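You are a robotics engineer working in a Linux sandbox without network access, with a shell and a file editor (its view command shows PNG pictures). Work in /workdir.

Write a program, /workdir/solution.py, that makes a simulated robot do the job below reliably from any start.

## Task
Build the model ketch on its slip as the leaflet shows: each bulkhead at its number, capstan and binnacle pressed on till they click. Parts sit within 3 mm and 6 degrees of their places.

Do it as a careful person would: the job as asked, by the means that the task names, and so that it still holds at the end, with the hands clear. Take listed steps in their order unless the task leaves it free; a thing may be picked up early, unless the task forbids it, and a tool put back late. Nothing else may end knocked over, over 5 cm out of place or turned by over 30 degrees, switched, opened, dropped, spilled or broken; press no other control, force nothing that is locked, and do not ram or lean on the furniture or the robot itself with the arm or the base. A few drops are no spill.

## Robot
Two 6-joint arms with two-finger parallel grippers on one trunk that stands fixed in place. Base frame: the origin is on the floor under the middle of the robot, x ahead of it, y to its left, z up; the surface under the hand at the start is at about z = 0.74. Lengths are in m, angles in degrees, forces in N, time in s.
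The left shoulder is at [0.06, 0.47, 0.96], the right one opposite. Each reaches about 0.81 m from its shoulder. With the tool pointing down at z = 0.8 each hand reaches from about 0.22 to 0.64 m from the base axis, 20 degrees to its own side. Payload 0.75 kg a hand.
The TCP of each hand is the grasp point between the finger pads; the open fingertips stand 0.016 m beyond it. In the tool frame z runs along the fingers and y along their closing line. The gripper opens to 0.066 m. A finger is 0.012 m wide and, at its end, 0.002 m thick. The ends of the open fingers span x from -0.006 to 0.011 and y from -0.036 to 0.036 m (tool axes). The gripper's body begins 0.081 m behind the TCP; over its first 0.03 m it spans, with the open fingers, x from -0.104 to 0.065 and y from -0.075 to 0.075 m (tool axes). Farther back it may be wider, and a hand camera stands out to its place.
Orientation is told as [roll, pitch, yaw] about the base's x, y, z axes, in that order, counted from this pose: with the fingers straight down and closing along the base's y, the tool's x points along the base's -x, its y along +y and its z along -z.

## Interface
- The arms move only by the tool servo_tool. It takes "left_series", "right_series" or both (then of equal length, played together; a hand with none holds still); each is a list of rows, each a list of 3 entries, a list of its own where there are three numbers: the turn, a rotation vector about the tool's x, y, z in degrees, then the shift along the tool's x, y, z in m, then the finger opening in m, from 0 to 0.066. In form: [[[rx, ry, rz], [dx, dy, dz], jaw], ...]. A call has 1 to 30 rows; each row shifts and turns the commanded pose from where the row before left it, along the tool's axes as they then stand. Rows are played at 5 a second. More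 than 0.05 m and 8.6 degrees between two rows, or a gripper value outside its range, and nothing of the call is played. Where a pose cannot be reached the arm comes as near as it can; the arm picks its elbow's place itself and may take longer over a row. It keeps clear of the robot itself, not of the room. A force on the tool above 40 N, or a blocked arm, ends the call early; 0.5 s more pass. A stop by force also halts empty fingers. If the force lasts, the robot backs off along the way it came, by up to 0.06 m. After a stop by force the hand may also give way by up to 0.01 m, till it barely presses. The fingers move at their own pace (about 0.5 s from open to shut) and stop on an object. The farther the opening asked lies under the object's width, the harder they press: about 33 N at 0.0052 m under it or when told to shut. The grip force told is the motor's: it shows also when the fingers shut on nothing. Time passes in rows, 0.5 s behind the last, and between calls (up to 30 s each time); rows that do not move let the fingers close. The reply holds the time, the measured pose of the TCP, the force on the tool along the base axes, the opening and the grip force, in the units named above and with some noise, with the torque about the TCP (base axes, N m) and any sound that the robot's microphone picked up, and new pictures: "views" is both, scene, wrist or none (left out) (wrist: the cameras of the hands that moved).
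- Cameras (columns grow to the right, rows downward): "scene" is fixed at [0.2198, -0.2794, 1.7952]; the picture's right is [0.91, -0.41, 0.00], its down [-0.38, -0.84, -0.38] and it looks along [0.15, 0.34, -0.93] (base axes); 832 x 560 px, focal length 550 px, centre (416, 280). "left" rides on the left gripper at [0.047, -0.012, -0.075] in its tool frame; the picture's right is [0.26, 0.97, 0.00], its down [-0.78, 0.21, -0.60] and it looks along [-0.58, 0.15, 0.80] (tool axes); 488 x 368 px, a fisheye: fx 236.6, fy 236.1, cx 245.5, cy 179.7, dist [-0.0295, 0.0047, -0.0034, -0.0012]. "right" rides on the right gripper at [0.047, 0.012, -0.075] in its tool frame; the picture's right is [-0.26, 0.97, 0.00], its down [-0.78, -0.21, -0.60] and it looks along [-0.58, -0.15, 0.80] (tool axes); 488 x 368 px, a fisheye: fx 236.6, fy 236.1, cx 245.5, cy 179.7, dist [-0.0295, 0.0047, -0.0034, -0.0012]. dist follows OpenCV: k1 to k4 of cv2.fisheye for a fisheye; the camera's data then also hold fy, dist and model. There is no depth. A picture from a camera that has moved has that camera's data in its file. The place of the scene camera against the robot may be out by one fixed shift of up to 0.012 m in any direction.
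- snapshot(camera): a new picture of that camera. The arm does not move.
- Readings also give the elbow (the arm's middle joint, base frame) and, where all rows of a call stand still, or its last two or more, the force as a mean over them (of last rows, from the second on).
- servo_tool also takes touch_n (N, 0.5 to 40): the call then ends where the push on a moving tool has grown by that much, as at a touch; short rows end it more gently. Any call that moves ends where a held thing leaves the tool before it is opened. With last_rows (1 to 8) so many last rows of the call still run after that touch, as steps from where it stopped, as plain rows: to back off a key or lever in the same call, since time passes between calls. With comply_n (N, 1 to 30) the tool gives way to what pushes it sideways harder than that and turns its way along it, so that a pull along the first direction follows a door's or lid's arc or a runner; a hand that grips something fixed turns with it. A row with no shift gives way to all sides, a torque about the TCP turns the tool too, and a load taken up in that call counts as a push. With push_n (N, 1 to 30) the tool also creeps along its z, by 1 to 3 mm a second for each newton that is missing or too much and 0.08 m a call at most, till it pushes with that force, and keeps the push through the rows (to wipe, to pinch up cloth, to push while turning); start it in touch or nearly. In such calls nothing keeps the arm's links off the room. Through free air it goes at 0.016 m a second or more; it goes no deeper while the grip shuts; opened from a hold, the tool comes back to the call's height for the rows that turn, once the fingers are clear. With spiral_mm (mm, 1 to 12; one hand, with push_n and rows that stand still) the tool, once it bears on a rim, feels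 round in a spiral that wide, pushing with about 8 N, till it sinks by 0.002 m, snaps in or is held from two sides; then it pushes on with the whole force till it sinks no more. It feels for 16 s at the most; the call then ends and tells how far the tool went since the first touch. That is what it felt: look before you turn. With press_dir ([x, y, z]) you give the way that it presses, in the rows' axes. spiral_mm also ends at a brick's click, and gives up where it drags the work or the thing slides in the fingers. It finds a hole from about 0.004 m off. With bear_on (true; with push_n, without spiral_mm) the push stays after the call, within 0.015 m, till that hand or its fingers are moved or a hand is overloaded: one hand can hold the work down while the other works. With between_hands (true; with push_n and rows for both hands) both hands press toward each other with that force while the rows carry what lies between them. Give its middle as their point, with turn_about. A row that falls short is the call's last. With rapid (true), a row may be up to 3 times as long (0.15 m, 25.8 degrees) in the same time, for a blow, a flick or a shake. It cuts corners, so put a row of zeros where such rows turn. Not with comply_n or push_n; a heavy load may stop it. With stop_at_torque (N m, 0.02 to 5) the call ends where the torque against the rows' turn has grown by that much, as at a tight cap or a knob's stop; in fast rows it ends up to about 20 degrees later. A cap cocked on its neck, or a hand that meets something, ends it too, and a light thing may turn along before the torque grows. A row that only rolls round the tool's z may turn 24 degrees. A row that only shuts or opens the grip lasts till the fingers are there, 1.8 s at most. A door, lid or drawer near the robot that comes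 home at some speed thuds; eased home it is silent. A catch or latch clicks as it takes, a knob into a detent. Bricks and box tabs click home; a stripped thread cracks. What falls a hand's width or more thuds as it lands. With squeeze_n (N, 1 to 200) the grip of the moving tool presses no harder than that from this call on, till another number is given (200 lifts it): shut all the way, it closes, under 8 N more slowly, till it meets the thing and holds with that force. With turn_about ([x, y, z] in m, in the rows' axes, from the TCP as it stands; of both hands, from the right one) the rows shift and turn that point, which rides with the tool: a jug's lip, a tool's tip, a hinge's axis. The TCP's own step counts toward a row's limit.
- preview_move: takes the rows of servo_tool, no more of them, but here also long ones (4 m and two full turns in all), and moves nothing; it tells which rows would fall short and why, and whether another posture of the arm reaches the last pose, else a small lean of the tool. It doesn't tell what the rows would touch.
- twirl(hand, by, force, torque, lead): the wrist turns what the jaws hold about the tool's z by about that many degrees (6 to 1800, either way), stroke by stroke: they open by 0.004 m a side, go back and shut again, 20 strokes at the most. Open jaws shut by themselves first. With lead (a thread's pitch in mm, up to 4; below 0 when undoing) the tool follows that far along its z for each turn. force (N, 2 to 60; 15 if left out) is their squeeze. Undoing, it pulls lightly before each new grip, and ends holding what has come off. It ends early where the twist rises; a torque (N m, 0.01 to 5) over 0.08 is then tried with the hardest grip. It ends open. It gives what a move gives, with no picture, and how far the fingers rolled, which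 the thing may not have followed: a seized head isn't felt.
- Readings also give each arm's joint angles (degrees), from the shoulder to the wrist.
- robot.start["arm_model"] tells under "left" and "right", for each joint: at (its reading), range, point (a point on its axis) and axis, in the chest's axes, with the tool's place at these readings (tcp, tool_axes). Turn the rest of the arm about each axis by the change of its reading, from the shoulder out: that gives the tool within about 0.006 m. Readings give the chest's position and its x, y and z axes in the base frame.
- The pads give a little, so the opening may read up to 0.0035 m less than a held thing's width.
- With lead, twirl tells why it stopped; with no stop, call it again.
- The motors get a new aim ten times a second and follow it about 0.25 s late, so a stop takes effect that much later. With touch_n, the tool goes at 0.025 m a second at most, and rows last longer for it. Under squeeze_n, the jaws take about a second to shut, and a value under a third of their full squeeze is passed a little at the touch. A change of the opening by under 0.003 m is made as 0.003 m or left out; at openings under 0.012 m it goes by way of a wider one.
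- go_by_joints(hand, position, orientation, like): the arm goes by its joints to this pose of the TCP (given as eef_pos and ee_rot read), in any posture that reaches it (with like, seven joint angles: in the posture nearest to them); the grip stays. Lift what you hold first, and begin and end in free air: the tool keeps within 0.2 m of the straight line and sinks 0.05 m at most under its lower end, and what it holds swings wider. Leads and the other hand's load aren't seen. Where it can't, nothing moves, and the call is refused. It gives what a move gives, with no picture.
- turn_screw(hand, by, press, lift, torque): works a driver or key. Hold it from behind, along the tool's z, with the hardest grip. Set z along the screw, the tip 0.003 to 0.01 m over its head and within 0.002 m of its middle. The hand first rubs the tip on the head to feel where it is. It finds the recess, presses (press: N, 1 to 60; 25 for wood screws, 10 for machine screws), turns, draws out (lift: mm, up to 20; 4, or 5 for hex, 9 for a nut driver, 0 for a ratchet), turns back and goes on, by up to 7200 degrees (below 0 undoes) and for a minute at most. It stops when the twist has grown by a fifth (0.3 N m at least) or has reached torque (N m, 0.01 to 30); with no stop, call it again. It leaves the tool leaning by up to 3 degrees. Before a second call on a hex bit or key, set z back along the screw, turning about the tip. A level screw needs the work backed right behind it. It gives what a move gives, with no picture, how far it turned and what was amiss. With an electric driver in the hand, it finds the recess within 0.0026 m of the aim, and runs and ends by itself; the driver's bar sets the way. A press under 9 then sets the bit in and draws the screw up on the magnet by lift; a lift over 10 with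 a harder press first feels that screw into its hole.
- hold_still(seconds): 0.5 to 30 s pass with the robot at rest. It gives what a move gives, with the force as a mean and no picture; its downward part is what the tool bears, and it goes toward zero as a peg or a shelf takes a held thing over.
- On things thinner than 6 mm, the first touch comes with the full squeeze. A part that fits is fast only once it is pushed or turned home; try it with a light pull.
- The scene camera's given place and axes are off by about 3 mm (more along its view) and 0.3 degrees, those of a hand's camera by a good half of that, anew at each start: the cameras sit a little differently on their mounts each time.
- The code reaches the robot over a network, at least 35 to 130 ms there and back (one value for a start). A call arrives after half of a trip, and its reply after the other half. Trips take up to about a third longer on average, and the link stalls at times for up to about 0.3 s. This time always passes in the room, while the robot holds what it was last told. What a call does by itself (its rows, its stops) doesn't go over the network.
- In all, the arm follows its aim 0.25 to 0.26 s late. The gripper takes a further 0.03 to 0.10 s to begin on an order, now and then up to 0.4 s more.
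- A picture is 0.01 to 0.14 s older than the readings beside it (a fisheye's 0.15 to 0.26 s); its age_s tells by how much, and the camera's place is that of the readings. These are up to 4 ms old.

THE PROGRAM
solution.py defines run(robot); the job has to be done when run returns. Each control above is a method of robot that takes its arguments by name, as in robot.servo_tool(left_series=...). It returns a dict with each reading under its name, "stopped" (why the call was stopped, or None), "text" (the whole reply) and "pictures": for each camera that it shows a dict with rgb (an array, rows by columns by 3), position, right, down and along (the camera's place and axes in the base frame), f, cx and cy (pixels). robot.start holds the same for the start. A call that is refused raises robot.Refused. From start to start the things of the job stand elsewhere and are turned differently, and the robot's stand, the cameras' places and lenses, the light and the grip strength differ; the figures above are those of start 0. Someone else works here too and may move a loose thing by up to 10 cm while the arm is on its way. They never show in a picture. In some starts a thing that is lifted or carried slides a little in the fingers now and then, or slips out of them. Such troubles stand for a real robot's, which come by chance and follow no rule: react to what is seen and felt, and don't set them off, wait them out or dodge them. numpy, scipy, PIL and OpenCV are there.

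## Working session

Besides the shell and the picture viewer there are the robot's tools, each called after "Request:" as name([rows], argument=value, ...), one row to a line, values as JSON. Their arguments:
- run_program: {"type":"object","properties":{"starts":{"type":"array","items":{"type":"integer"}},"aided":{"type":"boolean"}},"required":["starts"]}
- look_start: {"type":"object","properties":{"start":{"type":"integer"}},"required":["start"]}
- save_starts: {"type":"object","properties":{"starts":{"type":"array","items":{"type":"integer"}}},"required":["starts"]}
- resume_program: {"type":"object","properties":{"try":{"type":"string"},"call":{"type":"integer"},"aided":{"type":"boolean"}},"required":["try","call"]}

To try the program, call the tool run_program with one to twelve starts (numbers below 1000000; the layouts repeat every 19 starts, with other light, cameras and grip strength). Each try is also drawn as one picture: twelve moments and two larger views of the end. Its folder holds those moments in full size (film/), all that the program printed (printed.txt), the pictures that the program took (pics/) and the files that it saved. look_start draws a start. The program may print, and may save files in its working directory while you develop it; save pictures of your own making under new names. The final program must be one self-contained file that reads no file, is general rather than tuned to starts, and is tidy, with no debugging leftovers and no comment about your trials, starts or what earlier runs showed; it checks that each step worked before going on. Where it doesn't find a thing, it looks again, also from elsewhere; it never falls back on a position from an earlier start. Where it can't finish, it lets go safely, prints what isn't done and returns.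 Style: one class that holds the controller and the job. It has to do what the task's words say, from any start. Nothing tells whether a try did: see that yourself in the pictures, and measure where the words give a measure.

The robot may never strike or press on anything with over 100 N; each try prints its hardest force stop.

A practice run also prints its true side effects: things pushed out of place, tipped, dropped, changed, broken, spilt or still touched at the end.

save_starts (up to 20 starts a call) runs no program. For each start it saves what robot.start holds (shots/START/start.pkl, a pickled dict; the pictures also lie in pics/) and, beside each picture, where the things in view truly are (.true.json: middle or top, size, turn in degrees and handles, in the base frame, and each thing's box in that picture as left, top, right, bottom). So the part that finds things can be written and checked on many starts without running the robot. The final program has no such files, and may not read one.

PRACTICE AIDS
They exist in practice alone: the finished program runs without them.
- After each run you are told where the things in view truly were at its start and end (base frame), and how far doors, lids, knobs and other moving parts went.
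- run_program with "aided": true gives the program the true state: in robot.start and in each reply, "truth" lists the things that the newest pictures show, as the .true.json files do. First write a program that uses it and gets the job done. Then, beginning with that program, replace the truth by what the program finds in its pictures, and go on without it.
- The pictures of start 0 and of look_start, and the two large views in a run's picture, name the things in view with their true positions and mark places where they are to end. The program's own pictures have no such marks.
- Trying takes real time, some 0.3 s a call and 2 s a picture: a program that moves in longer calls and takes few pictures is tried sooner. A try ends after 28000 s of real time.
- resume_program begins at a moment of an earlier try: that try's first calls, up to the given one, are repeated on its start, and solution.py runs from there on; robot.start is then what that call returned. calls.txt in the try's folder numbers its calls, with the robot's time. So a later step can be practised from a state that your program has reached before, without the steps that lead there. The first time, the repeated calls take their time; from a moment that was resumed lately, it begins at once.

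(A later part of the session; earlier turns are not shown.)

```bash
cd /workdir && cat src/move.py src/arm.py
```

```text
    # ------------------------------------------------------------ moving
    # The joints have friction, so each trails the motors' aim by a lead that depends on the way it last moved.

    def other(self, arm):
        return self.arms['left' if arm.name == 'right' else 'right']

    def play(self, arm, aims, rest=1, stride=0.045, **options):
        """Lead the motors' aim through these poses, then let the arm come to rest."""
        rows, jaw = [], float(np.clip(arm.jaw, 0, WIDEST))
        for aim in aims:
            step = difference(aim, arm.aim)
            count = int(max(np.linalg.norm(step[:3]) / stride, np.linalg.norm(step[3:]) / (8 * DEG))) + 1
            for _ in range(count):
                shift, angle = (step / count).reshape(2, 3) @ arm.aim[:3, :3]
                rows.append([(angle / DEG).tolist(), shift.tolist(), jaw])
                arm.aim = nudged(arm.aim, step / count)
        rows += [[[0, 0, 0], [0, 0, 0], jaw]] * rest
        for first in range(0, len(rows), 30):
            self.read(self.robot.servo_tool(**{arm.name + '_series': rows[first:first + 30]}, **options))
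            if self.reply['stopped'] or 'out of reach' in self.reply['text']:
                arm.aim, arm.synced = arm_frames(arm.shoulder, arm.q).tool, False
                raise RuntimeError(f"the {arm.name} arm stopped short: {self.reply['stopped'] or 'out of reach'}")

    def sync(self, arm):
        """Rows are steps from the motors' aim, which a move by joints makes known."""
        if not arm.synced:
            arm.aim, arm.synced = arm_frames(arm.shoulder, arm.q + joint_leads(arm.q)[0] / 2).tool, True
            angles = Rotation.from_matrix(arm.aim[:3, :3] @ FINGERS_DOWN).as_euler('xyz', degrees=True)
            self.read(self.robot.go_by_joints(hand=arm.name, position=arm.aim[:3, 3].tolist(), orientation=angles.tolist(),
                                              like=list(self.reply[arm.name + '_joint angles'])))

    def follow(self, arm, path, **options):
        """Move through true joint angles, with the leads that the joints need."""
        here, lead, aims = self.joints(arm), solve_joints(arm.shoulder, arm.aim) - arm.q, []
        for q in path:
            lead, here = np.clip(lead + 8 * (q - here), *joint_leads(q)), q
            aims.append(arm_frames(arm.shoulder, q - arm.errors.sum(0) + lead).tool)
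        self.play(arm, aims, **options)

    def glide(self, arm, *goals, pace=0.012, **options):
        """Move the tool along straight lines, by pace in each row."""
        here, path = self.place(arm), []
        for goal in goals:
            step = difference(goal, here)
            count = int((np.linalg.norm(step[:3]) + 0.15 * np.linalg.norm(step[3:])) / pace) + 1
            path += [nudged(here, step * k / count) for k in range(1, count + 1)] + [goal]
            here = goal
        self.follow(arm, solve_joints(arm.shoulder, np.array(path)), **options)

    def set_jaw(self, arm, opening, **options):
        if opening != arm.jaw:
            arm.jaw = opening
            self.play(arm, [], rest=2, **options)

    def bodies(self, arm, q=None, opening=None):
        """The hand, the arm and what the hand holds, as (solid, pose)."""
        frames = arm_frames(arm.shoulder, self.joints(arm) if q is None else q)
        held = [(arm.held.solid, frames.tool @ arm.held.local)] if arm.held else []
        links = [(HAND[3], frames.forearm), (UPPER_ARM, frames.upper)]
        return hand_bodies(frames.tool, arm.width if opening is None else opening) + links + held

    def obstacles(self, *but):
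        """The room and the things that no hand holds."""
        held = [arm.held for arm in self.arms.values()]
        fixed = [STAND] + [UNSEEN] * (not self.board.known)
        return [(thing.solid, self.place(thing)) for thing in self.known(*but, *held)] + [(body, np.eye(4)) for body in fixed]

    def raised(self, arm, q, shift):
        """The posture with the tool shifted, and drawn in as far as it takes to stay within reach."""
        tool = shifted(arm_frames(arm.shoulder, q).tool, shift)
        inward = -np.array([np.cos(q[0]), np.sin(q[0]), 0])
        postures = solve_joints(arm.shoulder, np.array([shifted(tool, inward * k * 0.02) for k in range(8)]))
        return np.clip(postures[np.argmax(joint_room(postures) > 0)], JOINT_LOW, JOINT_HIGH)

    def find_route(self, arm, end, margin=0.022, slack=0.0):
        """Postures to pass on the way to the end, with straight moves of the joints between them. Where the start or the
        end is tighter than the margin, the gap has to grow with the distance from it, beyond a slack."""
        start, obstacles = self.joints(arm), self.obstacles() + self.bodies(self.other(arm))
        opening = arm.width if arm.held else min(arm.width, arm.jaw)
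        tight = [(q, clearance(self.bodies(arm, q, opening), obstacles, margin)) for q in (start, end)]
        tight = [(q, gap) for q, gap in tight if gap < margin]

        def free(q):
            need = min([margin] + [gap - 2 * MM + 0.2 * max(sweep(arm.shoulder, q, near) - slack, 0) for near, gap in tight])
            return clearance(self.bodies(arm, q, opening), obstacles, margin, need) >= need

        def ways_out(q):
            back = -arm_frames(arm.shoulder, q).tool[:3, 2]
            shifts = [Z * 0.04, Z * 0.09, Z * 0.16, Z * 0.24, back * 0.07, back * 0.14, back * 0.1 + Z * 0.1]
            shifts += [(x, y, 0.14) for x, y in circle(0, 0, 0.05, 6)] * bool(slack)
            return [self.raised(arm, q, shift) for shift in shifts] + [np.r_[q[0], folded[1:5], q[5]] for folded in (REST, UPRIGHT)]

        @lru_cache(maxsize=None)
        def length(a, b):
            return sweep(arm.shoulder, stops[a], stops[b])

        @lru_cache(maxsize=None)
        def passable(a, b):
            shares = np.linspace(1, 0, int(length(a, b) / 0.02) + 2, endpoint=False)
            return all(free(stops[a] + share * (stops[b] - stops[a])) for k in (0, 2, 1, 3) for share in shares[k::4])

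        stops = [start, *ways_out(start), *ways_out(end), end]
        last, half = len(stops) - 1, len(stops) // 2
        routes = [sorted({0, a, b, last}) for a in range(half) for b in range(half, last + 1)]
        for route in sorted(routes, key=lambda route: sum(map(length, route, route[1:])) + 0.03 * len(route)):
            if all(map(passable, route, route[1:])):
                return [stops[k] for k in route[1:]]
        return None

    def travel(self, arm, goal, jaw=None):
        """Bring the arm to a posture, or its tool to a pose, keeping clear of everything. If a new opening is given, the
        fingers have the narrower one on the way."""
        self.sync(arm)
        end, other = goal if goal.ndim == 1 else solve_joints(arm.shoulder, goal), self.other(arm)
        jaw = arm.jaw if jaw is None else jaw
        arm.jaw = min(arm.jaw, jaw)
        route = clearance(self.bodies(arm, end), self.bodies(other), 0.03) >= 0.03 and self.find_route(arm, end)
        if not route and not self.resting(other) and goal is not REST:
            self.rest(other)
            route = self.find_route(arm, end)
        route = route or self.find_route(arm, end, 0.02, 0.07) or self.find_route(arm, end, 0.01, 0.2)
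        if not route:
            raise RuntimeError(f'no free way for the {arm.name} arm')
        here, path = self.joints(arm), []
        for q in route:
            count = int(max(sweep(arm.shoulder, here, q) / 0.045, np.linalg.norm(q - here) / (7 * DEG))) + 2
            path += list(np.linspace(here, q, count + 1)[1:]) + [q]
            here = q
        self.follow(arm, path)
        self.set_jaw(arm, jaw)

    def resting(self, arm):
        return np.abs(self.joints(arm) - REST).max() < 8 * DEG

    def rest(self, arm):
        if not self.resting(arm):
            self.travel(arm, REST)

    # ------------------------------------------------------------ fine moves
    # They come in from above and from one side, so that no joint has to turn back through its friction.

    def tool_for(self, arm, node, goal):
        """The pose of the tool that brings the node, which is the arm or rides on it, to the goal."""
        return goal if node is arm else goal @ inverse(node.local)

    def drifts(self, arm):
        """The outward direction, and how far the wrist goes that way for its descent when only the shoulder, or only
        the elbow, bends."""
        q = self.joints(arm)
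        points, outward = arm_frames(arm.shoulder, q).points, np.array([np.cos(q[0]), np.sin(q[0]), 0])
        return outward, *[(points[4] - point)[2] / ((points[4] - point) @ outward) for point in points[1:3]]

    def close_in(self, arm, node, goal, height, angle=0.6 * DEG):
        """Bring the node to the given height over the goal."""
        tool = self.tool_for(arm, node, goal)
        outward, shoulder, elbow = self.drifts(arm)
        slope = -outward * (max((shoulder + elbow) / 2, -0.3) if shoulder > 0.03 else 0.3) - 0.3 * np.cross(Z, outward)
        self.glide(arm, shifted(tool, Z * (height + 0.034) + slope * 0.027), shifted(tool, Z * (height + 0.02) + slope * 0.014))
        for _ in range(3):
            error = difference(tool, self.place(arm))[3:]
            if np.linalg.norm(error) < angle:
                break
            self.play(arm, [nudged(arm.aim, np.r_[0, 0, 0, error])])
        while self.height(node, goal) > height + 0.4 * MM:
            left = self.height(node, goal) - height
            step = min(left, 3.5 * MM if left > 7 * MM else 2.5 * MM)
            self.step_down(arm, node, shifted(goal, slope * max(left - step - 4 * MM, 0)), step)
            if self.lag(arm) > 7 * MM:
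                raise RuntimeError(f'the {arm.name} hand met something on its way down')

    def height(self, node, goal):
        return self.place(node)[2, 3] - goal[2, 3]

    @staticmethod
    def lag(arm):
        """How far the arm is held back from going down; it pushes with about 1 N for each mm."""
        free = arm_frames(arm.shoulder, arm.q + np.r_[0, joint_leads(arm.q)[1][1], -0.4 * DEG, 0, 0, 0]).tool
        return free[2, 3] - arm.aim[2, 3]

    def step_down(self, arm, node, goal, step, gain=0.8):
        """One step down that also steers the node over the goal."""
        miss = gain * (goal[:3, 3] - self.place(node)[:3, 3]) * (1, 1, 0)
        outward, _, elbow = self.drifts(arm)
        miss += outward * max(min(elbow, 0) * step - miss @ outward, 0)
        self.play(arm, [shifted(arm.aim, miss - Z * step)], rest=0, stride=5 * MM)

    def lower(self, arm, node, goal, height, push, step=3 * MM, gain=0.6):
        """Go down to a height over the goal, unless the arm is held back by push; tells whether it got there."""
        while self.height(node, goal) > height + 0.4 * MM:
            if self.lag(arm) > push:
                return False
            self.step_down(arm, node, goal, min(step, self.height(node, goal) - height + 0.4 * MM), gain)
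        return True

    def reach_in(self, arm, goal):
        """Go the last bit along the fingers."""
        for back in (0.014, 0.007, 0):
            self.play(arm, [shifted(arm.aim, 0.8 * difference(goal @ pose(-Z * back), self.place(arm))[:3])], stride=5 * MM)

    def press(self, arm, tool, force):
        """Add to the push straight down. Each joint is led by as much as it will give, and the tool is kept over its pose."""
        frames = arm_frames(arm.shoulder, self.joints(arm))
        motions = np.c_[np.cross(frames.axes, frames.tool[:3, 3] - frames.points), frames.axes]
        miss = difference(tool, frames.tool) * (1, 1, 0, 1, 1, 1)
        self.play(arm, [nudged(arm.aim, 0.5 * miss - force * (motions[:, 2] / STIFFNESS) @ motions)], rest=0, stride=8 * MM)

    def ease(self, arm):
        """Stop pushing down."""
        if self.lag(arm) > 3 * MM:
            self.play(arm, [shifted(arm.aim, Z * (self.lag(arm) - 2 * MM))], rest=0, stride=8 * MM)

    # ------------------------------------------------------------ choosing where to look from

    def viewpoint(self, arm, point, things, sights=(), ranges=(0.13, 0.18, 0.25), avoid=(), along=np.zeros(3)):
        """A posture from which the arm's camera sees much of the things at the point; if it can, it looks along the
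        given line and far from the earlier sights. None if there is no such posture."""
        lens, mount, other = arm.camera.lens, arm.camera.local, self.other(arm)
        azimuth, rise, reach = (v.ravel() for v in np.meshgrid(np.arange(0, 360, 20) * DEG, np.radians([18, 33, 50, 70]), ranges))
        sight = -np.c_[np.cos(azimuth) * np.cos(rise), np.sin(azimuth) * np.cos(rise), np.sin(rise)]
        ahead = unit(Z * 0.17 - mount[:3, 3])
        own = np.array([unit(np.cross(Y, ahead)), np.cross(ahead, unit(np.cross(Y, ahead))), ahead])
        level = unit(np.cross(Z, sight))
        roll = np.arange(8)[:, None, None] * np.pi / 4
        first = np.cos(roll) * level + np.sin(roll) * np.cross(sight, level)
        tools = np.tile(np.eye(4), (8, len(sight), 1, 1))
        tools[..., :3, :3] = np.stack([first, np.cross(sight, first), np.broadcast_to(sight, first.shape)], -1) @ own
        tools[..., :3, 3] = point - sight * reach[:, None] - tools[..., :3, :3] @ mount[:3, 3]
        q = solve_joints(arm.shoulder, tools)
        cost = 0.15 * np.linalg.norm(q - self.joints(arm), axis=-1) + sum(2.5 * (sight @ s) ** 2 for s in sights)
        cost -= 2 * np.minimum(np.abs(sight @ along), 0.75) + np.minimum(np.sin(rise), 0.7)
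        fresh = (sight @ np.reshape(sights, (-1, 3)).T < 0.88).all(1)
        cost = np.where((joint_room(q - arm.errors.sum(0)) > 4 * DEG) & fresh, cost, np.inf)
        obstacles = self.obstacles() + self.bodies(other) + list(avoid)
        options = []
        for k in np.argsort(cost.min(0) + np.log(reach)):
            rolls = (r for r in np.argsort(cost[:, k]) if np.isfinite(cost[r, k]))
            r = next((r for r in rolls if clearance(self.bodies(arm, q[r, k], WIDEST), obstacles, 0.03, 0.03) >= 0.03), None)
            if r is not None:
                lens.pose = tools[r, k] @ mount
                lens.screens = [(hand_screen(WIDEST, True), tools[r, k]), *self.screens(other)]
                worth = 0.0 if things else -np.log(reach[k])
                for thing in things:
                    place = self.place(thing)
                    edges = edge_points(lens, thing.shape, place, self.shapes(thing), 6)
                    near = np.exp(-(np.linalg.norm(apply(place, edges.points) - point, axis=1) / 0.08) ** 2)
                    worth += np.log(near.sum() + 1)
                options.append((cost[r, k] - worth, r, k))
                if len(options) == 20:
                    break
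        return q[min(options)[1:]] if options else None

    def sight(self, camera, point):
        return unit(point - self.place(camera)[:3, 3])

    def middle(self, thing):
        return apply(self.place(thing), thing.solid.centre)


# ---------------------------------------------------------------- arms
# Six joints, counted as on the right arm. Lengths of the hand's parts are in mm, h running back from the TCP.

JOINT_AXES = (Z, Y, Y, Z, Y, Z)
LINKS = np.array([(0, 0, 0), (0.05955, 0, 0.3), (0, 0, 0.3), (0, 0, 0), (0, 0, 0), (0, 0, 0.1997)])
JOINT_LOW, JOINT_HIGH = np.array([(-120, -50, 27, -150, 14, -168), (120, 68, 150, 150, 120, 168)]) * DEG
STIFFNESS = np.array([43, 265, 227, 10.4, 37, 10.4])
REST = np.array([0, -32, 120, 0, 85, 0]) * DEG
UPRIGHT = np.array([0, -14, 105, 0, 85, 0]) * DEG
WIDEST = 0.066
FINGERTIP = 17 * MM
PADS = pose(Z * 0.01)
IN_HAND = (1.3 * MM, 0.8 * MM, 1.3 * MM), (DEG, 2 * DEG, 1.5 * DEG), PADS[:3, 3]
FINGERS_DOWN = np.diag([-1.0, 1.0, -1.0])


def arm_frames(shoulder, q):
    """A point on each joint's axis, the axes, and the poses of the upper arm, the forearm and the tool."""
    place, axes, links = shoulder, np.eye(3), []
    for angle, axis, link in zip(q, JOINT_AXES, LINKS):
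        axes = axes @ turn(axis * angle)
        links.append(pose(place, axes))
        place = place + axes @ link
    return Record(points=np.array([T[:3, 3] for T in links]), upper=links[1], forearm=links[3], tool=pose(place, axes),
                  axes=np.array([T[:3, :3] @ axis for T, axis in zip(links, JOINT_AXES)]))


def solve_joints(shoulder, tools):
    """The joint angles for poses of the tool, elbow up; the arm is stretched toward a pose that is too far."""
    x, y, z = np.moveaxis(tools[..., :3, 3] - tools[..., :3, :3] @ LINKS[5] - shoulder, -1, 0)
    upper, fore, crook = np.linalg.norm(LINKS[1]), LINKS[2, 2], np.arctan2(LINKS[1, 0], LINKS[1, 2])
    span = np.clip(np.sqrt(x * x + y * y + z * z), 0.05, upper + fore - 1e-6)
    waist = np.arctan2(y, x)
    lean = np.arctan2(np.hypot(x, y), z) - crook - np.arccos((upper ** 2 + span ** 2 - fore ** 2) / (2 * upper * span))
    elbow = crook + np.arccos((span ** 2 - upper ** 2 - fore ** 2) / (2 * upper * fore))
    a, b, c = np.moveaxis(tools[..., :3, :3], (-2, -1), (0, 1))
    a, b = np.cos(waist) * a + np.sin(waist) * b, np.cos(waist) * b - np.sin(waist) * a
    a, c = np.cos(lean + elbow) * a - np.sin(lean + elbow) * c, np.cos(lean + elbow) * c + np.sin(lean + elbow) * a
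    return np.stack([waist, lean, elbow, np.arctan2(b[2], a[2]), np.arccos(np.clip(c[2], -1, 1)),
                     np.arctan2(c[1], -c[0])], -1)


def joint_room(q):
    """How far the joints are from the ends of their working range."""
    return np.minimum(q - JOINT_LOW, JOINT_HIGH - q).min(-1)


def sweep(shoulder, q0, q1):
    """Roughly how far the hand's parts travel between two postures."""
    step = np.abs(q1 - q0)
    tools = [arm_frames(shoulder, q).tool[:3, 3] for q in (q0, (q0 + q1) / 2, q1)]
    return np.linalg.norm(np.diff(tools, axis=0), axis=1).sum() + 0.15 * np.linalg.norm(step)


def joint_leads(q):
    """How far the motors' aim has to lie beyond the joints for them to move down and up their range."""
    heavy = np.sin(max(q[1], 0))
    return (np.array([-0.12, -1.7 - 1.7 * heavy, -0.7, -0.15, -0.15, -0.15]) * DEG,
            np.array([0.15, -0.05 - 0.4 * heavy, -0.05, 0.15, 0.15, 0.15]) * DEG)


def read_pose(place, angles):
    return pose(place, Rotation.from_euler('xyz', angles, degrees=True).as_matrix() @ FINGERS_DOWN)


def hand_blocks(opening):
    """Convex blocks that cover the fingers and the gripper's body, in the tool's frame."""
    def hull(*sections):
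        return np.array([(x, y, -h) for h, xs, ys in sections for x in xs for y in ys], float)

    finger = [hull((-17.5, (-4, 7), (0, 2.5)), (0, (-10, 10), (0, 9.5)), (30, (-24, 15), (3, 25)), (46, (-29, 17), (5, 30))),
              hull((31, (10, 17), (4, 30)), (39, (10, 27), (4, 30)), (50, (10, 27), (4, 30)), (57, (10, 22), (4, 30))),
              hull((46, (-29, 22), (5, 31)), (76, (-21, 21), (5, 31)))]
    fingers = [(points + Y * opening / 2 / MM) * (1, side, 1) for points in finger for side in (-1, 1)]
    body = [hull((near, xs, (-half, half)), (far, xs, (-half, half))) for near, far, xs, half in (
        (71, 100, (-37, 25), 75), (68, 100, (25, 66), 36), (100, 135, (-37, 25), 37), (83, 130, (-104, -35), 25),
        (135, 230, (-35, 35), 35))]
    return fingers + body


JOINT_OFFSETS = np.array([1.2, 1.0, 1.0, 3.0, 2.0, 3.0]) * DEG
JOINT_WOBBLE = np.array([0.06, 0.08, 0.1, 0.2, 0.2, 0.2]) * DEG
MODEL_ERROR = np.r_[np.full(3, 0.12 * MM), np.full(3, 0.08 * DEG)]


@lru_cache(maxsize=64)
def hand_screen(opening, own):
    """What a hand hides from its own camera, or from another."""
    blocks = hand_blocks(opening)[:7] if own else hand_blocks(opening)
    margin = 1.5 if own else 3.0
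    corners = margin * np.array([(x, y, z) for x in (-1, 1) for y in (-1, 1) for z in (-1, 1)])
    return join(*[screen((points[:, None] + corners).reshape(-1, 3)) for points in blocks])


def hand_solids():
    blocks = [block(points) for points in hand_blocks(0)]
    return solid(blocks[0:6:2]), solid(blocks[1:6:2]), solid(blocks[6:], 8 * MM), solid(FOREARM.blocks, 12 * MM)


FOREARM = box(-36, 36, -36, 36, -330, 30)
HAND = hand_solids()
UPPER_ARM = solid(box(-22, 85, -50, 50, 170, 325).blocks, 20 * MM)
STAND = solid(join(box(-230, 185, -610, 610, 700, 850), *[box(-60, 165, y - 105, y + 105, 850, 890) for y in (-470, 470)]).blocks, 12 * MM)
UNSEEN = solid(join(box(150, 1000, -800, 800, 700, 950), box(-300, 1000, 635, 700, 700, 1500)).blocks, 0.05)


def hand_bodies(tool, opening):
    """The fingers and the gripper's body as (solid, pose)."""
    side = tool[:3, 1] * opening / 2
    return [(HAND[0], shifted(tool, -side)), (HAND[1], shifted(tool, side)), (HAND[2], tool)]
```

```bash
cd /workdir && cat src/plan.py; sed -n 1,200p dev/c28.py | head -50
```

```text
    # ------------------------------------------------------------ choosing grasps

    @staticmethod
    def reach_costs(arm, tools, lift, fine=False):
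        """How awkward poses of the tool are for the arm, there and lifted; fine work wants a well bent elbow."""
        lifted = tools.copy()
        lifted[..., 2, 3] += lift
        q = solve_joints(arm.shoulder, np.array([tools, lifted])) - arm.errors.sum(0)
        room = joint_room(q).min(0)
        costs = 2.5 * np.exp(-np.abs(room) / (10 * DEG)) + fine * np.exp(3.5 - q[0, ..., 2] / (15 * DEG))
        return np.where((room > 0) & (tools[..., 2, 2] < 1.1 - fine), costs, np.inf)

    @staticmethod
    def opening(tool, width, obstacles):
        """How far to open the fingers for coming down to a pose, and the gap that this leaves."""
        ways = []
        for opening in min(width + 0.014, WIDEST), width + 0.008:
            gap = 7 * MM
            for height in (0, 0.015, 0.032, 0.05):
                gap = clearance(hand_bodies(shifted(tool, Z * height), opening), obstacles, gap, MM) if gap > MM else 0
            ways.append((gap, opening))
            if gap > 2.5 * MM:
                break
        gap, opening = max(ways)
        return opening, gap

    def gap_cost(self, arm, tool, width, obstacles):
        """How tight it is for the open hand to come down to a pose."""
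        opening, gap = self.opening(tool, width, obstacles)
        if gap <= MM or clearance([(HAND[3], arm_frames(arm.shoulder, solve_joints(arm.shoulder, tool)).forearm)], obstacles, 0.01) < 0.01:
            return np.inf
        return 1.4 * np.exp((MM - gap) / (1.5 * MM)) + (opening < width + 0.01)

    def options(self, thing, at, lift, but=(), fine=False):
        """The grasps of a thing at a pose: how awkward they are (by arm, turn and grasp) and how tight."""
        arms, tools = list(self.arms.values()), at @ thing.grasps.poses
        obstacles = self.obstacles(thing, *but) + [(thing.solid, at)]

        @lru_cache(maxsize=None)
        def tightness(a, turned, k):
            return self.gap_cost(arms[a], tools[turned, k], thing.grasps.widths[k], obstacles)

        return Record(arms=arms, reach=np.array([self.reach_costs(arm, tools, lift, fine) for arm in arms]), tightness=tightness)

    def pick_options(self, part):
        return self.options(part, self.place(part), 0.07)

    def seat_options(self, part):
        return self.options(part, self.seat(part), part.entry + 0.04, fine=True)

    @staticmethod
    def best_turns(options):
        """For each arm and grasp, the cost of its best turn."""
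        count, _, grasps = options.reach.shape
        return np.array([[cheapest(options.reach[a, :, k], lambda turned: options.tightness(a, turned, k))[1]
                          for k in range(grasps)] for a in range(count)])

    def seat(self, part):
        """Where a part belongs."""
        host = self.things[part.host]
        return (self.place(host) if host.host is None or host.parent is self.slip else self.seat(host)) @ part.seat

    def plan_carry(self, part):
        """The arm, turn and grasp that bring a part from where it is to its seat, and what that costs."""
        here, there = self.pick_options(part), self.seat_options(part)
        index, cost = cheapest(here.reach[:, :, None] + there.reach[:, None] + part.grasps.costs,
                               lambda a, t1, t2, k: here.tightness(a, t1, k) + there.tightness(a, t2, k))
        return index and (here.arms[index[0]], index[1], index[3]), cost

    def plan_pick(self, part):
        """The arm, turn and grasp that get hold of a part, if need be askew by a pose of the tool; and what that costs."""
        random = np.random.default_rng(part.picks)
        steps = random.uniform(-1, 1, (80, 6)) * (3 * MM, 0, 3 * MM, 35 * DEG, 8 * DEG, 48 * DEG) * np.linspace(0, 1, 80)[:, None] ** 0.3
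        skews = np.array([PADS @ nudged(np.eye(4), step) @ inverse(PADS) for step in steps])
        arms, at = list(self.arms.values()), self.place(part)
        tools, obstacles = at @ part.grasps.poses, self.obstacles(part) + [(part.solid, at)]
        turned, k = np.nonzero((tools[..., 2, 2] < -0.3) & (np.abs(tools[..., 2, 1]) < 0.6))
        tools = tools[turned, k][:, None] @ skews
        costs = 0.3 * part.grasps.costs[k][:, None] + 1.5 * steps.any(1) + np.linalg.norm(steps * (300, 0, 300, 6, 4, 4), axis=1)
        index, cost = cheapest(np.array([self.reach_costs(arm, tools, 0.07) for arm in arms]) + costs,
                               lambda a, g, s: self.gap_cost(arms[a], tools[g, s], part.grasps.widths[k[g]], obstacles))
        return index and (arms[index[0]], turned[index[1]], k[index[1]], skews[index[2]]), cost

    def plan_fit(self, arm, part):
        """The turn in which a held part is best fitted, or None."""
        tools, obstacles = self.seat(part) @ part.turns @ inverse(part.local), self.obstacles()
        index, _ = cheapest(self.reach_costs(arm, tools, part.entry + 0.04, True),
                            lambda turned: self.gap_cost(arm, tools[turned], arm.width, obstacles))
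        return index and part.turns[index]

    def plan_press(self, part):
        """The arm, and the pose of its tool in a part's frame, with which the shut fingers' tips bear on the part's top."""
        arms, obstacles, tilts = list(self.arms.values()), self.obstacles(part), np.arange(-60, 61, 15) * DEG
        tips = np.array([[pose(part.top, turn(Z * yaw) @ FINGERS_DOWN @ turn(Y * tilt))
                          @ pose(-Z * FINGERTIP - X * (1.5 - 3.5 * np.sign(tilt)) * MM) for tilt in tilts]
                         for yaw in np.arange(0, 360, 20) * DEG])
        tools = self.place(part) @ tips
        index, _ = cheapest(np.array([self.reach_costs(arm, tools, 0.05, True) for arm in arms]) + 2 * np.abs(tilts),
                            lambda a, *k: self.gap_cost(arms[a], tools[k], 0, obstacles))
        if index is None:
            raise LookupError(f'no way to press the {part.name}')
        return arms[index[0]], tips[index[1:]]

    def on_bench(self, points, margin):
        """Which points lie so far inside the bench's edges."""
        return (np.abs(apply(inverse(self.place(self.bench)), points)[..., :2]) < np.subtract((0.396, 0.596), margin)).all(-1)

    def fit_costs(self, part):
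        """For each arm and grasp, how awkward it is to fit a part that is held so."""
        return self.best_turns(self.seat_options(part)) + part.grasps.costs

    def plan_detour(self, arm, part, grip, width):
        """How to go on with a part that cannot be fitted as it is held at grip: a method with its arguments, or None."""
        usable = self.fit_costs(part)
        goal, cost = self.plan_relay(arm, part, grip, width, usable)
        meeting, other_cost = self.plan_handover(arm, part, grip, width, usable[int(arm.name == 'left')])
        if other_cost < cost:
            return self.hand_over, arm, part, *meeting
        return (self.put_down, arm, part, goal) if cost < 20 else None

    def plan_handover(self, giver, part, grip, width, usable):
        """Where to hold out a part, and the turn and grasp with which the other hand takes it; and what that costs."""
        taker, holding = self.other(giver), hand_bodies(grip, min(width + 0.014, WIDEST))
        fingers, costs = part.grasps.poses, np.tile(usable, (len(part.turns), 1))
        for turned, k in zip(*np.nonzero(np.isfinite(costs))):
            way = [hand_bodies(fingers[turned, k] @ pose(-Z * back), min(part.grasps.widths[k] + 0.014, WIDEST)) for back in (0, 0.02, 0.04)]
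            gap = clearance(sum(way, []), holding, 0.012, 3 * MM)
            free = gap > 3 * MM and clearance(sum(way, []), [(part.solid, np.eye(4))], MM, MM) >= MM
            costs[turned, k] += np.exp((5 * MM - gap) / (2 * MM)) if free else np.inf
        turned, k = np.unravel_index(np.argsort(costs, axis=None)[:30], costs.shape)
        random = np.random.default_rng(0)
        holds = np.tile(np.eye(4), (12000, 1, 1))
        holds[:, :3, :3] = Rotation.random(len(holds), random).as_matrix()
        holds[:, :3, 3] = random.uniform((0.26, -0.15, 0.92), (0.46, 0.15, 1.08), (len(holds), 3))
        giving = self.reach_costs(giver, holds @ grip, 0)
        holds, giving = holds[giving < 1.5], giving[giving < 1.5]
        taking = [self.reach_costs(taker, holds[:, None] @ fingers[turned, k] @ pose(-Z * back), 0) for back in (0, 0.09)]
        obstacles = self.obstacles(part)

        def crowding(h, g):
            tools = holds[h] @ grip, holds[h] @ fingers[turned[g], k[g]] @ pose(-Z * 0.09)
            first, second = [self.bodies(arm, solve_joints(arm.shoulder, tool), WIDEST) for arm, tool in zip((giver, taker), tools)]
            return 0 if min(clearance(first + second, obstacles, 0.05), clearance(first, second, 0.05) + 0.01) >= 0.045 else np.inf

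        total = giving[:, None] + np.maximum(*taking) + costs[turned, k]
        index, cost = cheapest(np.where(total < total.min(initial=20) + 1.5, total, np.inf), crowding)
        return index and (holds[index[0]], turned[index[1]], k[index[1]]), cost

    def plan_relay(self, arm, part, grip, width, usable):
        """Where to put down a part that is held at grip, if possible so that it can be taken again in a way that fits;
        and what that costs, which is 20 or more where it cannot."""
        obstacles, table = self.obstacles(part), [(self.bench.solid, self.place(self.bench))]
        spots = [p for x in np.arange(0.22, 0.56, 0.03) for y in np.arange(-0.56, 0.57, 0.04) for p in [np.array([x, y, TABLE])]]
        spots += [apply(self.place(self.board), (x, y, MAT * MM)) for x in (-0.1, -0.05, 0, 0.05) for y in (0, 0.03, 0.06)]
        room = min(part.solid.radius, 0.035) + 0.02
        ball = solid(lathe([(room / MM, 2), (room / MM, 40)], count=8).blocks, 0.01)
        spots = [p for p in spots if self.on_bench(p, room) and clearance([(ball, pose(p))], obstacles, MM, MM) >= MM]
        spots = np.array([flat_pose(*p, yaw) for p in spots[::len(spots) // 40 + 1] for yaw in np.arange(0, 360, 30) * DEG])
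        lying = [stance for stance in part.stances if apply(stance, part.solid.centre)[2] < 0.02]
        places, costs = [], []
        for stance in (lying + list(stances(part.shape, [-self.place(part)[2, :3]]))) * bool(len(spots)):
            tools = spots[0] @ stance @ part.grasps.poses
            turned, k = np.nonzero((tools[..., 2, 2] < -0.5) & (np.abs(tools[..., 2, 1]) < 0.2) & np.isfinite(usable).any(0))
            gaps = np.array([self.gap_cost(arm, tools[i, j], part.grasps.widths[j], table) for i, j in zip(turned, k)])
            again = spots[:, None] @ stance @ part.grasps.poses[turned, k]
            onward = [self.reach_costs(a, again, 0.07) + gaps + cost[k] for a, cost in zip(self.arms.values(), usable)]
            onward = np.min(onward, axis=(0, 2), initial=20) if len(places) < len(lying) else 25
            places.append(spots @ stance)
            costs.append(self.reach_costs(arm, places[-1] @ grip, 0.07) + onward)

        def tightness(s, k):
            borne = self.on_bench(apply(places[s][k], (part.solid.points + part.solid.centre) / 2), 0.01).all()
            clear = borne and clearance([(part.solid, shifted(places[s][k], Z * 0.015))], obstacles, 0.012) >= 0.012
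            return self.gap_cost(arm, places[s][k] @ grip, width, obstacles) if clear else np.inf

        index, cost = cheapest(np.array(costs), tightness)
        return index and places[index[0]][index[1]], cost

    # ------------------------------------------------------------ choosing where a base should stand

    def plan_drag(self, base, goal):
        """The arm and grasp that drag a base to the goal, or None."""
        start, riders = self.place(base), self.riders(base)
        step = difference(goal, start)
        path = np.array([nudged(start, step * share) for share in np.linspace(0, 1, 5)])
        others = self.obstacles(base, self.bench, *riders)
        gaps = [clearance([(base.solid, T)], others, 0.01) for T in path]
        if min(gaps[1:]) < min(gaps[0], 0.01) - MM:
            return None
        here = self.options(base, start, 0.05)
        there = self.options(base, goal, 0.05, riders)
        along = np.array([self.reach_costs(arm, path[:, None, None] @ base.grasps.poses, 0.05).max(0) for arm in here.arms])
        index, _ = cheapest(along + base.grasps.costs, lambda *index: here.tightness(*index) + there.tightness(*index))
        return index and (here.arms[index[0]], *index[1:])

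    def plan_tow(self, goal):
        """The arm and the grasp at an end of the slip that bring it nearest to the goal, and its poses on the way; or None.
        The slip turns as friction makes it. The stern goes first, for the hand needs more room there."""
        arms, grips, start = list(self.arms.values()), slip_ends(), self.place(self.slip)
        load = [self.slip] + self.riders(self.slip)
        others, things, obstacles = self.obstacles(*load), self.obstacles(self.bench, *load), self.obstacles()
        least = clearance([(self.slip.solid, start)], things, 0.012) - 2 * MM
        paths = np.array([[[start @ np.linalg.matrix_power(flat_pose(x, y, 0, grip[0, 3] * y / 0.16 ** 2), k) for k in range(12)]
                           for x, y in circle(0, 0, 0.015, 12)] for grip in grips])
        tools, misses = paths @ grips[:, None, None], np.reshape([astray(T, goal) for T in paths.reshape(-1, 4, 4)], paths.shape[:3])
        costs = np.maximum.accumulate([self.reach_costs(arm, tools, 0.04) for arm in arms], -1)
        costs += 100 * misses + 15 * grips[:, 0, 3, None, None]

        @lru_cache(maxsize=None)
        def free(g, way, k):
            if k == 0:
                return clearance([body for back in (0, 0.02, 0.04, 0.06) for body in hand_bodies(tools[g, 0, 0] @ pose(-Z * back), 0.022)],
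                                 obstacles, 3 * MM) >= 3 * MM
            return (free(g, way * (k > 1), k - 1) and clearance([(self.slip.solid, paths[g, way, k])], things, least) >= least
                    and clearance(hand_bodies(tools[g, way, k], 0.022), others, 8 * MM) >= 8 * MM)

        index, _ = cheapest(np.where(misses < astray(start, goal) - 5 * MM, costs, np.inf), lambda _, *way: 0 if free(*way) else np.inf)
        return index and (arms[index[0]], grips[index[1]], paths[index[1:3]][1:index[3] + 1])

    def riders(self, base):
        """The things that stand on a base."""
        return [thing for thing in self.known() if thing.parent is base or getattr(thing.parent, 'parent', None) is base]

    def plan_stand(self, base, needs):
        """A better place for a base, or None. Each need is a list of ways to meet it: an arm, poses of the tool in the
        base's frame, their costs and how far they lift. The first need counts the most."""
        start = self.place(base)
        steps = np.array([(x, y, yaw) for x in np.arange(-0.27, 0.1, 0.03) for y in np.arange(-0.16, 0.17, 0.04)
                          for yaw in np.arange(-60, 61, 15) * DEG]).round(6)
        stands = np.array([nudged(start, np.r_[x, y, 0, 0, 0, yaw]) for x, y, yaw in steps])
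        moved = np.linalg.norm(steps * (5, 5, 1), axis=1)
        borne = self.on_bench(stands[:, None, :3, 3] + stands[:, None, :3, 0] * [[-0.12], [0.12]], 0.03).all(1)
        stands, moved = stands[borne | (moved == 0)], moved[borne | (moved == 0)]
        costs = moved + 2.0 * (moved > 0)
        for k, ways in enumerate(needs):
            ways = [np.concatenate([(self.reach_costs(arm, some[:, None] @ tools, lift, base is self.slip) + cost).min(1)
                                    for some in np.array_split(stands, len(stands) // 60 + 1)]) for arm, tools, cost, lift in ways]
            costs += np.min(ways + [np.full(len(stands), 14.0 if k else 100.0)], axis=0)
        index, _ = cheapest(costs, lambda k: np.inf if moved[k] and not self.plan_drag(base, stands[k])
                            else 8 * (base is self.slip and not self.towable(stands[k])))
        return stands[index] if moved[index] else None

    def towable(self, stand):
        """Whether the slip could be towed home from a stand."""
        others = self.obstacles(self.slip, *self.parts)
        return astray(stand, self.slip.home) < 0.03 or any(
            np.isfinite([self.reach_costs(arm, tool, 0.04) for arm in self.arms.values()]).any()
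            and clearance(hand_bodies(tool, WIDEST) + hand_bodies(tool @ pose(-Z * 0.06), WIDEST), others, 0.02) >= 0.02
            for tool in (stand @ grip for grip in slip_ends() if grip[0, 3] < 0))

    def seat_needs(self, part):
        """The ways to reach a part's seat, for plan_stand()."""
        picks = np.minimum(self.best_turns(self.pick_options(part)), 6.0) + part.grasps.costs
        seat, ways = inverse(self.place(self.slip)) @ self.seat(part), []
        slant = part.grasps.poses[0, :, 2, 2]
        for arm, costs in zip(self.arms.values(), picks):
            order = np.array([k for k in np.argsort(costs) if slant[k] < -0.3])
            order = order[np.unique(part.grasps.poses[0, order, :3, :3].round(2), axis=0, return_index=True)[1]]
            ways.append((arm, (seat @ part.grasps.poses[:, order]).reshape(-1, 4, 4), np.tile(costs[order], len(part.turns)),
                         part.entry + 0.04))
        return ways

    def pick_needs(self, part):
        """The ways to reach a part in the rack, for plan_stand()."""
        downward = part.grasps.poses[0, :, 2, 2] < -0.5
        tools = (part.local @ part.grasps.poses[:, downward]).reshape(-1, 4, 4)
        return [(arm, tools, np.tile(part.grasps.costs[downward], len(part.turns)), 0.07) for arm in self.arms.values()]
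from c27 import *
for a in sys.argv[1:]:
  st,name=a.split(':'); K,p=upto(int(st),name); arm=K.arms['right']; at=K.place(p); print(a,'z',at[:3,2].round(2),at[:3,3].round(3),'on board',(apply(inverse(K.place(K.board)),K.middle(p))/MM).round())
  names=[t.name for t in K.known(p)]+['stand']; obs=K.obstacles(p)+[(p.solid,at)]; names.append('self'); rows=[]
  TT=at@p.grasps.poses; R=K.reach_costs(arm,TT,.07)
  for t,k in zip(*np.nonzero(np.isfinite(R)&(TT[...,2,2]<-.2))):
    T=TT[t,k]; fa=[(HAND[3],arm_frames(arm.shoulder,solve_joints(arm.shoulder,T)).forearm)]
    g={n:min(clearance(hand_bodies(shifted(T,Z*h),p.grasps.widths[k]+.008),[o],.004) for h in(0,.015,.03,.045)) for o,n in zip(obs,names) if np.linalg.norm(o[1][:2,3]-T[:2,3])<.3 or n=='bench'}
    g['fore']=clearance(fa,obs,.02)-.009
    rows.append((min(g.values()),'%d/%d tilt %.0f w%.0f r%.1f down%.0f'%(t,k,np.degrees(np.arccos(-p.grasps.poses[0,k,2,2])),p.grasps.widths[k]/MM,R[t,k],np.degrees(np.arccos(-T[2,2]))),{n:float(round(x/MM,1)) for n,x in g.items() if x<.003}))
  for r in sorted(rows,key=lambda r:-r[0])[:6]: print('  ',*r[1:])
```

```bash
cd /workdir && cat dev/harness.py 2>/dev/null | cut -c1-220 | head -120; cat dev/use.sh dev/mk.sh; cat dev/m5.py
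```

```text
import pickle, time, traceback
np.set_printoptions(precision=1, suppress=True, linewidth=200)
WID={50:1,80:2,98:3,106:4,102:5,90:6,70:7}
def tkey(t):
    n=t['name']
    if n=='bulkhead': return 'bulkhead %d'%WID[round(t['size'][1]*1000)]
    return {'keel building slip':'slip','ship deck':'deck','ship cabin':'cabin','bulkhead board':'rack','ship fittings board':'board','ketch leaflet':'leaflet'}.get(n,n)
class Spy:
    def __init__(s,robot): s.r=robot; s.start=robot.start; s.Refused=robot.Refused; s.n=0; s.T={}; s.eat(robot.start); s.dev=None
    def eat(s,rep):
        for t in rep.get('truth',None) or []: s.T[tkey(t)]=t
    def __getattr__(s,name):
        f=getattr(s.r,name)
        def call(**kw):
            rep=f(**kw); s.n+=1; s.eat(rep)
            extra=[l for l in rep['text'].split('\n') if l and not l.startswith(('left_','right_','chest','time_s')) and 'joints allow' not in l] if name!='snapshot' else []
            if extra or rep.get('stopped'): s.dev.note('REPLY',name,rep.get('stopped'),extra)
            return rep
        return call
class Dev(KetchBuilder):
    def __init__(s,robot):
        s.f=open('log.txt','w'); s.g=open('steps.txt','w'); s.shots=[]; s.t0=time.time(); spy=Spy(robot); spy.dev=s
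        if RESUME:
            s.task=None; s.robot=spy; spy.n,st=pickle.load(open(RESUME,'rb')); vars(s).update(st)
            for n,k in make_kit().items():
                vars(s.things[n]).update(k)
                for f in('pressed','snags','picks'): vars(s.things[n]).setdefault(f,0)
        else: super().__init__(spy)
    def note(s,*a,file=None):
        print('[%d]'%s.robot.n,*['%.2f'%x if isinstance(x,float) else x for x in a],file=file or s.f,flush=True)
        if not file: s.note(*a,file=s.g)
    def snap(s,camera):
        v=super().snap(camera); v.n=s.robot.n; v.fits={}
        v.truth=dict(s.robot.T); s.shots.append(dict(n=v.n,cam=camera.name,view=v))
        if len(s.shots)>4: x=s.shots[-5]; x['view']=Record(**{k:w for k,w in vars(x['view']).items() if k not in('smooth','screens','camera','maps','tones','free')})
        return v
    def measure(s,view,thing,*a,**k):
        before=s.place(thing)
        fit=super().measure(view,thing,*a,**k); d=difference(fit.pose,before)
        s.note('   see',view.camera.name,thing.name,'%.2f/%d'%(fit.share,fit.count),'ok' if fit.good else 'BAD','%.1fmm %.1fdeg'%(np.linalg.norm(d[:3])/MM,np.linalg.norm(d[3:])/DEG),file=s.g)
        if hasattr(view,'fits'):
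            view.fits[thing.name]=(fit.pose,fit.share,fit.count); view.poses={t.name:s.place(t) for t in s.known()}
            view.hands={n:(a.width,s.place(a),a.held and a.held.name) for n,a in s.arms.items()}; view.pose=s.place(view.camera)
        return fit
    def step_down(s,arm,node,goal,step,*a,**k):
        super().step_down(arm,node,goal,step,*a,**k); d=difference(s.place(node),goal)
        s.note('      step',d[:3]/MM,d[3:]/DEG,'lag %.1f'%(s.lag(arm)/MM),'F',s.reply[arm.name+'_wrist_force'],'w %.1f'%(arm.width/MM),file=s.g)
    def taus(s,arm):
        fr=arm_frames(arm.shoulder,arm.q); F=np.array(s.reply[arm.name+'_wrist_force']); M=np.array(s.reply[arm.name+'_wrist_torque'])
        return np.cross(fr.axes,fr.tool[:3,3]-fr.points)@F+fr.axes@M
    def play(s,arm,aims,*a,**k):
        try: super().play(arm,aims,*a,**k)
        finally:
            if VERBOSE: s.note('        play',len(aims),'q',' '.join('%.2f'%x for x in arm.q/DEG),'lead',' '.join('%.2f'%x for x in (solve_joints(arm.shoulder,arm.aim)-arm.q)/DEG),'tau',' '.join('%.2f'%x for x in s.taus(
    def press(s,arm,tool,force):
        super().press(arm,tool,force); d=difference(s.place(arm),tool)
        s.note('      press',d[:3]/MM,d[3:]/DEG,'lag %.1f'%(s.lag(arm)/MM),'F',s.reply[arm.name+'_wrist_force'],'w %.1f'%(arm.width/MM),file=s.g)
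    def travel(s,arm,goal,*a):
        s.note('travel',arm.name,brief(goal),file=s.g)
        try: super().travel(arm,goal,*a)
        except RuntimeError as e:
            if 'no free' in str(e): s.stuck=(arm.name,goal); s.checkpoint('stuck%d'%s.robot.n)
            raise
    def true_err(s,thing):
        t=s.robot.T.get(thing.name)
        return '' if t is None else ((s.middle(thing)-t['centre'])/MM).round(1)
    def find(s,thing,*a):
        t=time.process_time(); super().find(thing,*a); s.note('found',thing.name,brief(s.place(thing)),s.true_err(thing),'%.0fs'%(time.process_time()-t))
    def feel_in(s,arm,part,goal):
        n=s.robot.n; r=super().feel_in(arm,part,goal); d=difference(s.place(part),goal); s.note('feel',r,s.robot.n-n,d[:3]/MM,'q3 %.0f'%(arm.q[2]/DEG)); return r
    def mount(s,part):
        if s.seated(part): return True
        s.checkpoint(part.name); ok=super().mount(part)
        m=s.misfit(part); s.note('MOUNTED' if ok else 'FAILED',part.name,m[:3]/MM,m[3:]/DEG,'sim %.0f cpu %.0f'%(s.reply['time_s'],time.process_time())); return ok
    def persist(s,thing,done,step,*a):
        def f(t):
            try: step(t)
            except Exception as e: s.note('TROUBLE',repr(e)); raise
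        return super().persist(thing,done,f,*a)
    def survey(s):
        super().survey(); s.note('SURVEY sim %.0f'%s.reply['time_s'],[a.errors[0]/DEG for a in s.arms.values()]); s.checkpoint('survey')
    def review(s,parts):
        n=s.robot.n; super().review(parts); s.note('review',s.robot.n-n,[p.name for p in parts if not s.seated(p)]); s.checkpoint('review%d'%s.robot.n)
    def bring_home(s,base):
        s.note('home',base.name,(difference(s.place(base),base.home)*(1e3,1e3,1,1,1,1/DEG))[[0,1,5]],s.true_err(base)); super().bring_home(base)
    def checkpoint(s,tag):
        st={k:v for k,v in vars(s).items() if k not in('robot','f','g','shots','t0')}; st['reply']={k:v for k,v in s.reply.items() if k!='pictures'}
        pickle.dump((s.robot.n,st),open('cp_%s.pkl'%tag.replace(' ',''),'wb')); s.note('== checkpoint',tag)
    def save(s):
        out=[]
        for x in s.shots:
            v=x['view']; out.append({k:getattr(v,k) for k in vars(v) if k not in('smooth','screens','camera','maps','tones','free')}|dict(cam=x['cam']))
        pickle.dump(out,open('shots.pkl','wb')); pickle.dump(s.robot.T,open('truth.pkl','wb')); s.note('calls',s.robot.n,'pictures',len(out),'sim %.0f'%s.reply['time_s'],'real %.0f'%(time.time()-s.t0),'cpu %.0f'%time.pro
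    def from_truth(s):
        for a in s.arms.values(): s.rest(a)
        v=s.snap(s.scene); T=s.robot.T
        flat=((2*MM,2*MM,.3*MM),(.1*DEG,.1*DEG,1*DEG))
        fp=lambda t,z,dy=0: flat_pose(*t['centre'][:2],z,(t['yaw']+dy)*DEG)
        s.put(s.slip,None,fp(T['slip'],TABLE),*flat); s.put(s.rack,None,fp(T['bulkhead 5'],TABLE),*flat)
        s.put(s.board,None,fp(T['deck'],TABLE)@pose((.002,-.048,0)),*flat)
        for k,n in enumerate([3,6,1,5,7,2,4]): s.put(s.things['bulkhead %d'%n],s.rack,pose((RACK_PLACES[k]*MM,0,MAT*MM)),(.3*MM,1*MM,.2*MM),(.3*DEG,.5*DEG,.3*DEG))
        s.put(s.things['deck'],None,fp(T['deck'],.748)@pose((.003,0,0)),*flat)
        for n in('short mast','tall mast','cabin','dinghy','capstan','binnacle'):
            t=T[n]; P=fp(t,t['foot_top_z'][0])
            if n=='binnacle' and t['tilt']>60: P=pose(t['centre'],turn(X*90*DEG))@pose((0,0,-.016))
            s.put(s.things[n],None,P,(1.5*MM,1.5*MM,.5*MM),(.5*DEG,.5*DEG,2*DEG))
        s.put(s.bench,None,flat_pose(*(s.place(s.board)[:2,3]+(.187,.333)),TABLE,0),(.02,.02,.3*MM),(.05*DEG,.05*DEG,1*DEG))
        for b in(s.slip,s.rack,s.board,s.bench): s.measure(v,b,.3)
def brief(x):
    if isinstance(x,Record): return getattr(x,'name','rec')
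    if isinstance(x,np.ndarray): return '(%.3f %.3f %.3f y%.0f t%.0f)'%(*x[:3,3],yaw_of(x)/DEG,np.arccos(min(abs(x[2,2]),1))/DEG) if x.shape==(4,4) else 'arr'
    if isinstance(x,(tuple,list)): return '['+' '.join(map(brief,x[:4]))+']' if not(x and isinstance(x[0],list)) else 'list'
    return '%.2f'%x if isinstance(x,float) else 'fn' if callable(x) else str(x)
def traced(name,short):
    def f(s,*a,**k):
        t=time.process_time(); n=s.robot.n
        if not name.startswith('plan'): s.note(name,*map(brief,a),file=None if short else s.g)
        r=getattr(KetchBuilder,name)(s,*a,**k)
cd /workdir; sh dev/mk.sh; cat dev/lib.py dev/harness.py dev/$1.py > solution.py; python3 -m pyflakes solution.py 2>/dev/null | head; python3 -c "import ast;ast.parse(open('solution.py').read())"
cd /workdir; cat src/geo.py src/fit.py src/arm.py src/kit.py $( [ -f src/seek.py ] && echo src/seek.py ) src/world.py src/move.py $( [ -f src/find.py ] && echo src/find.py ) src/plan.py src/job.py > dev/lib.py
def main(d):
    if RESUME: d.read(d.robot.start)
    d.note('UNDONE',d.build())
```

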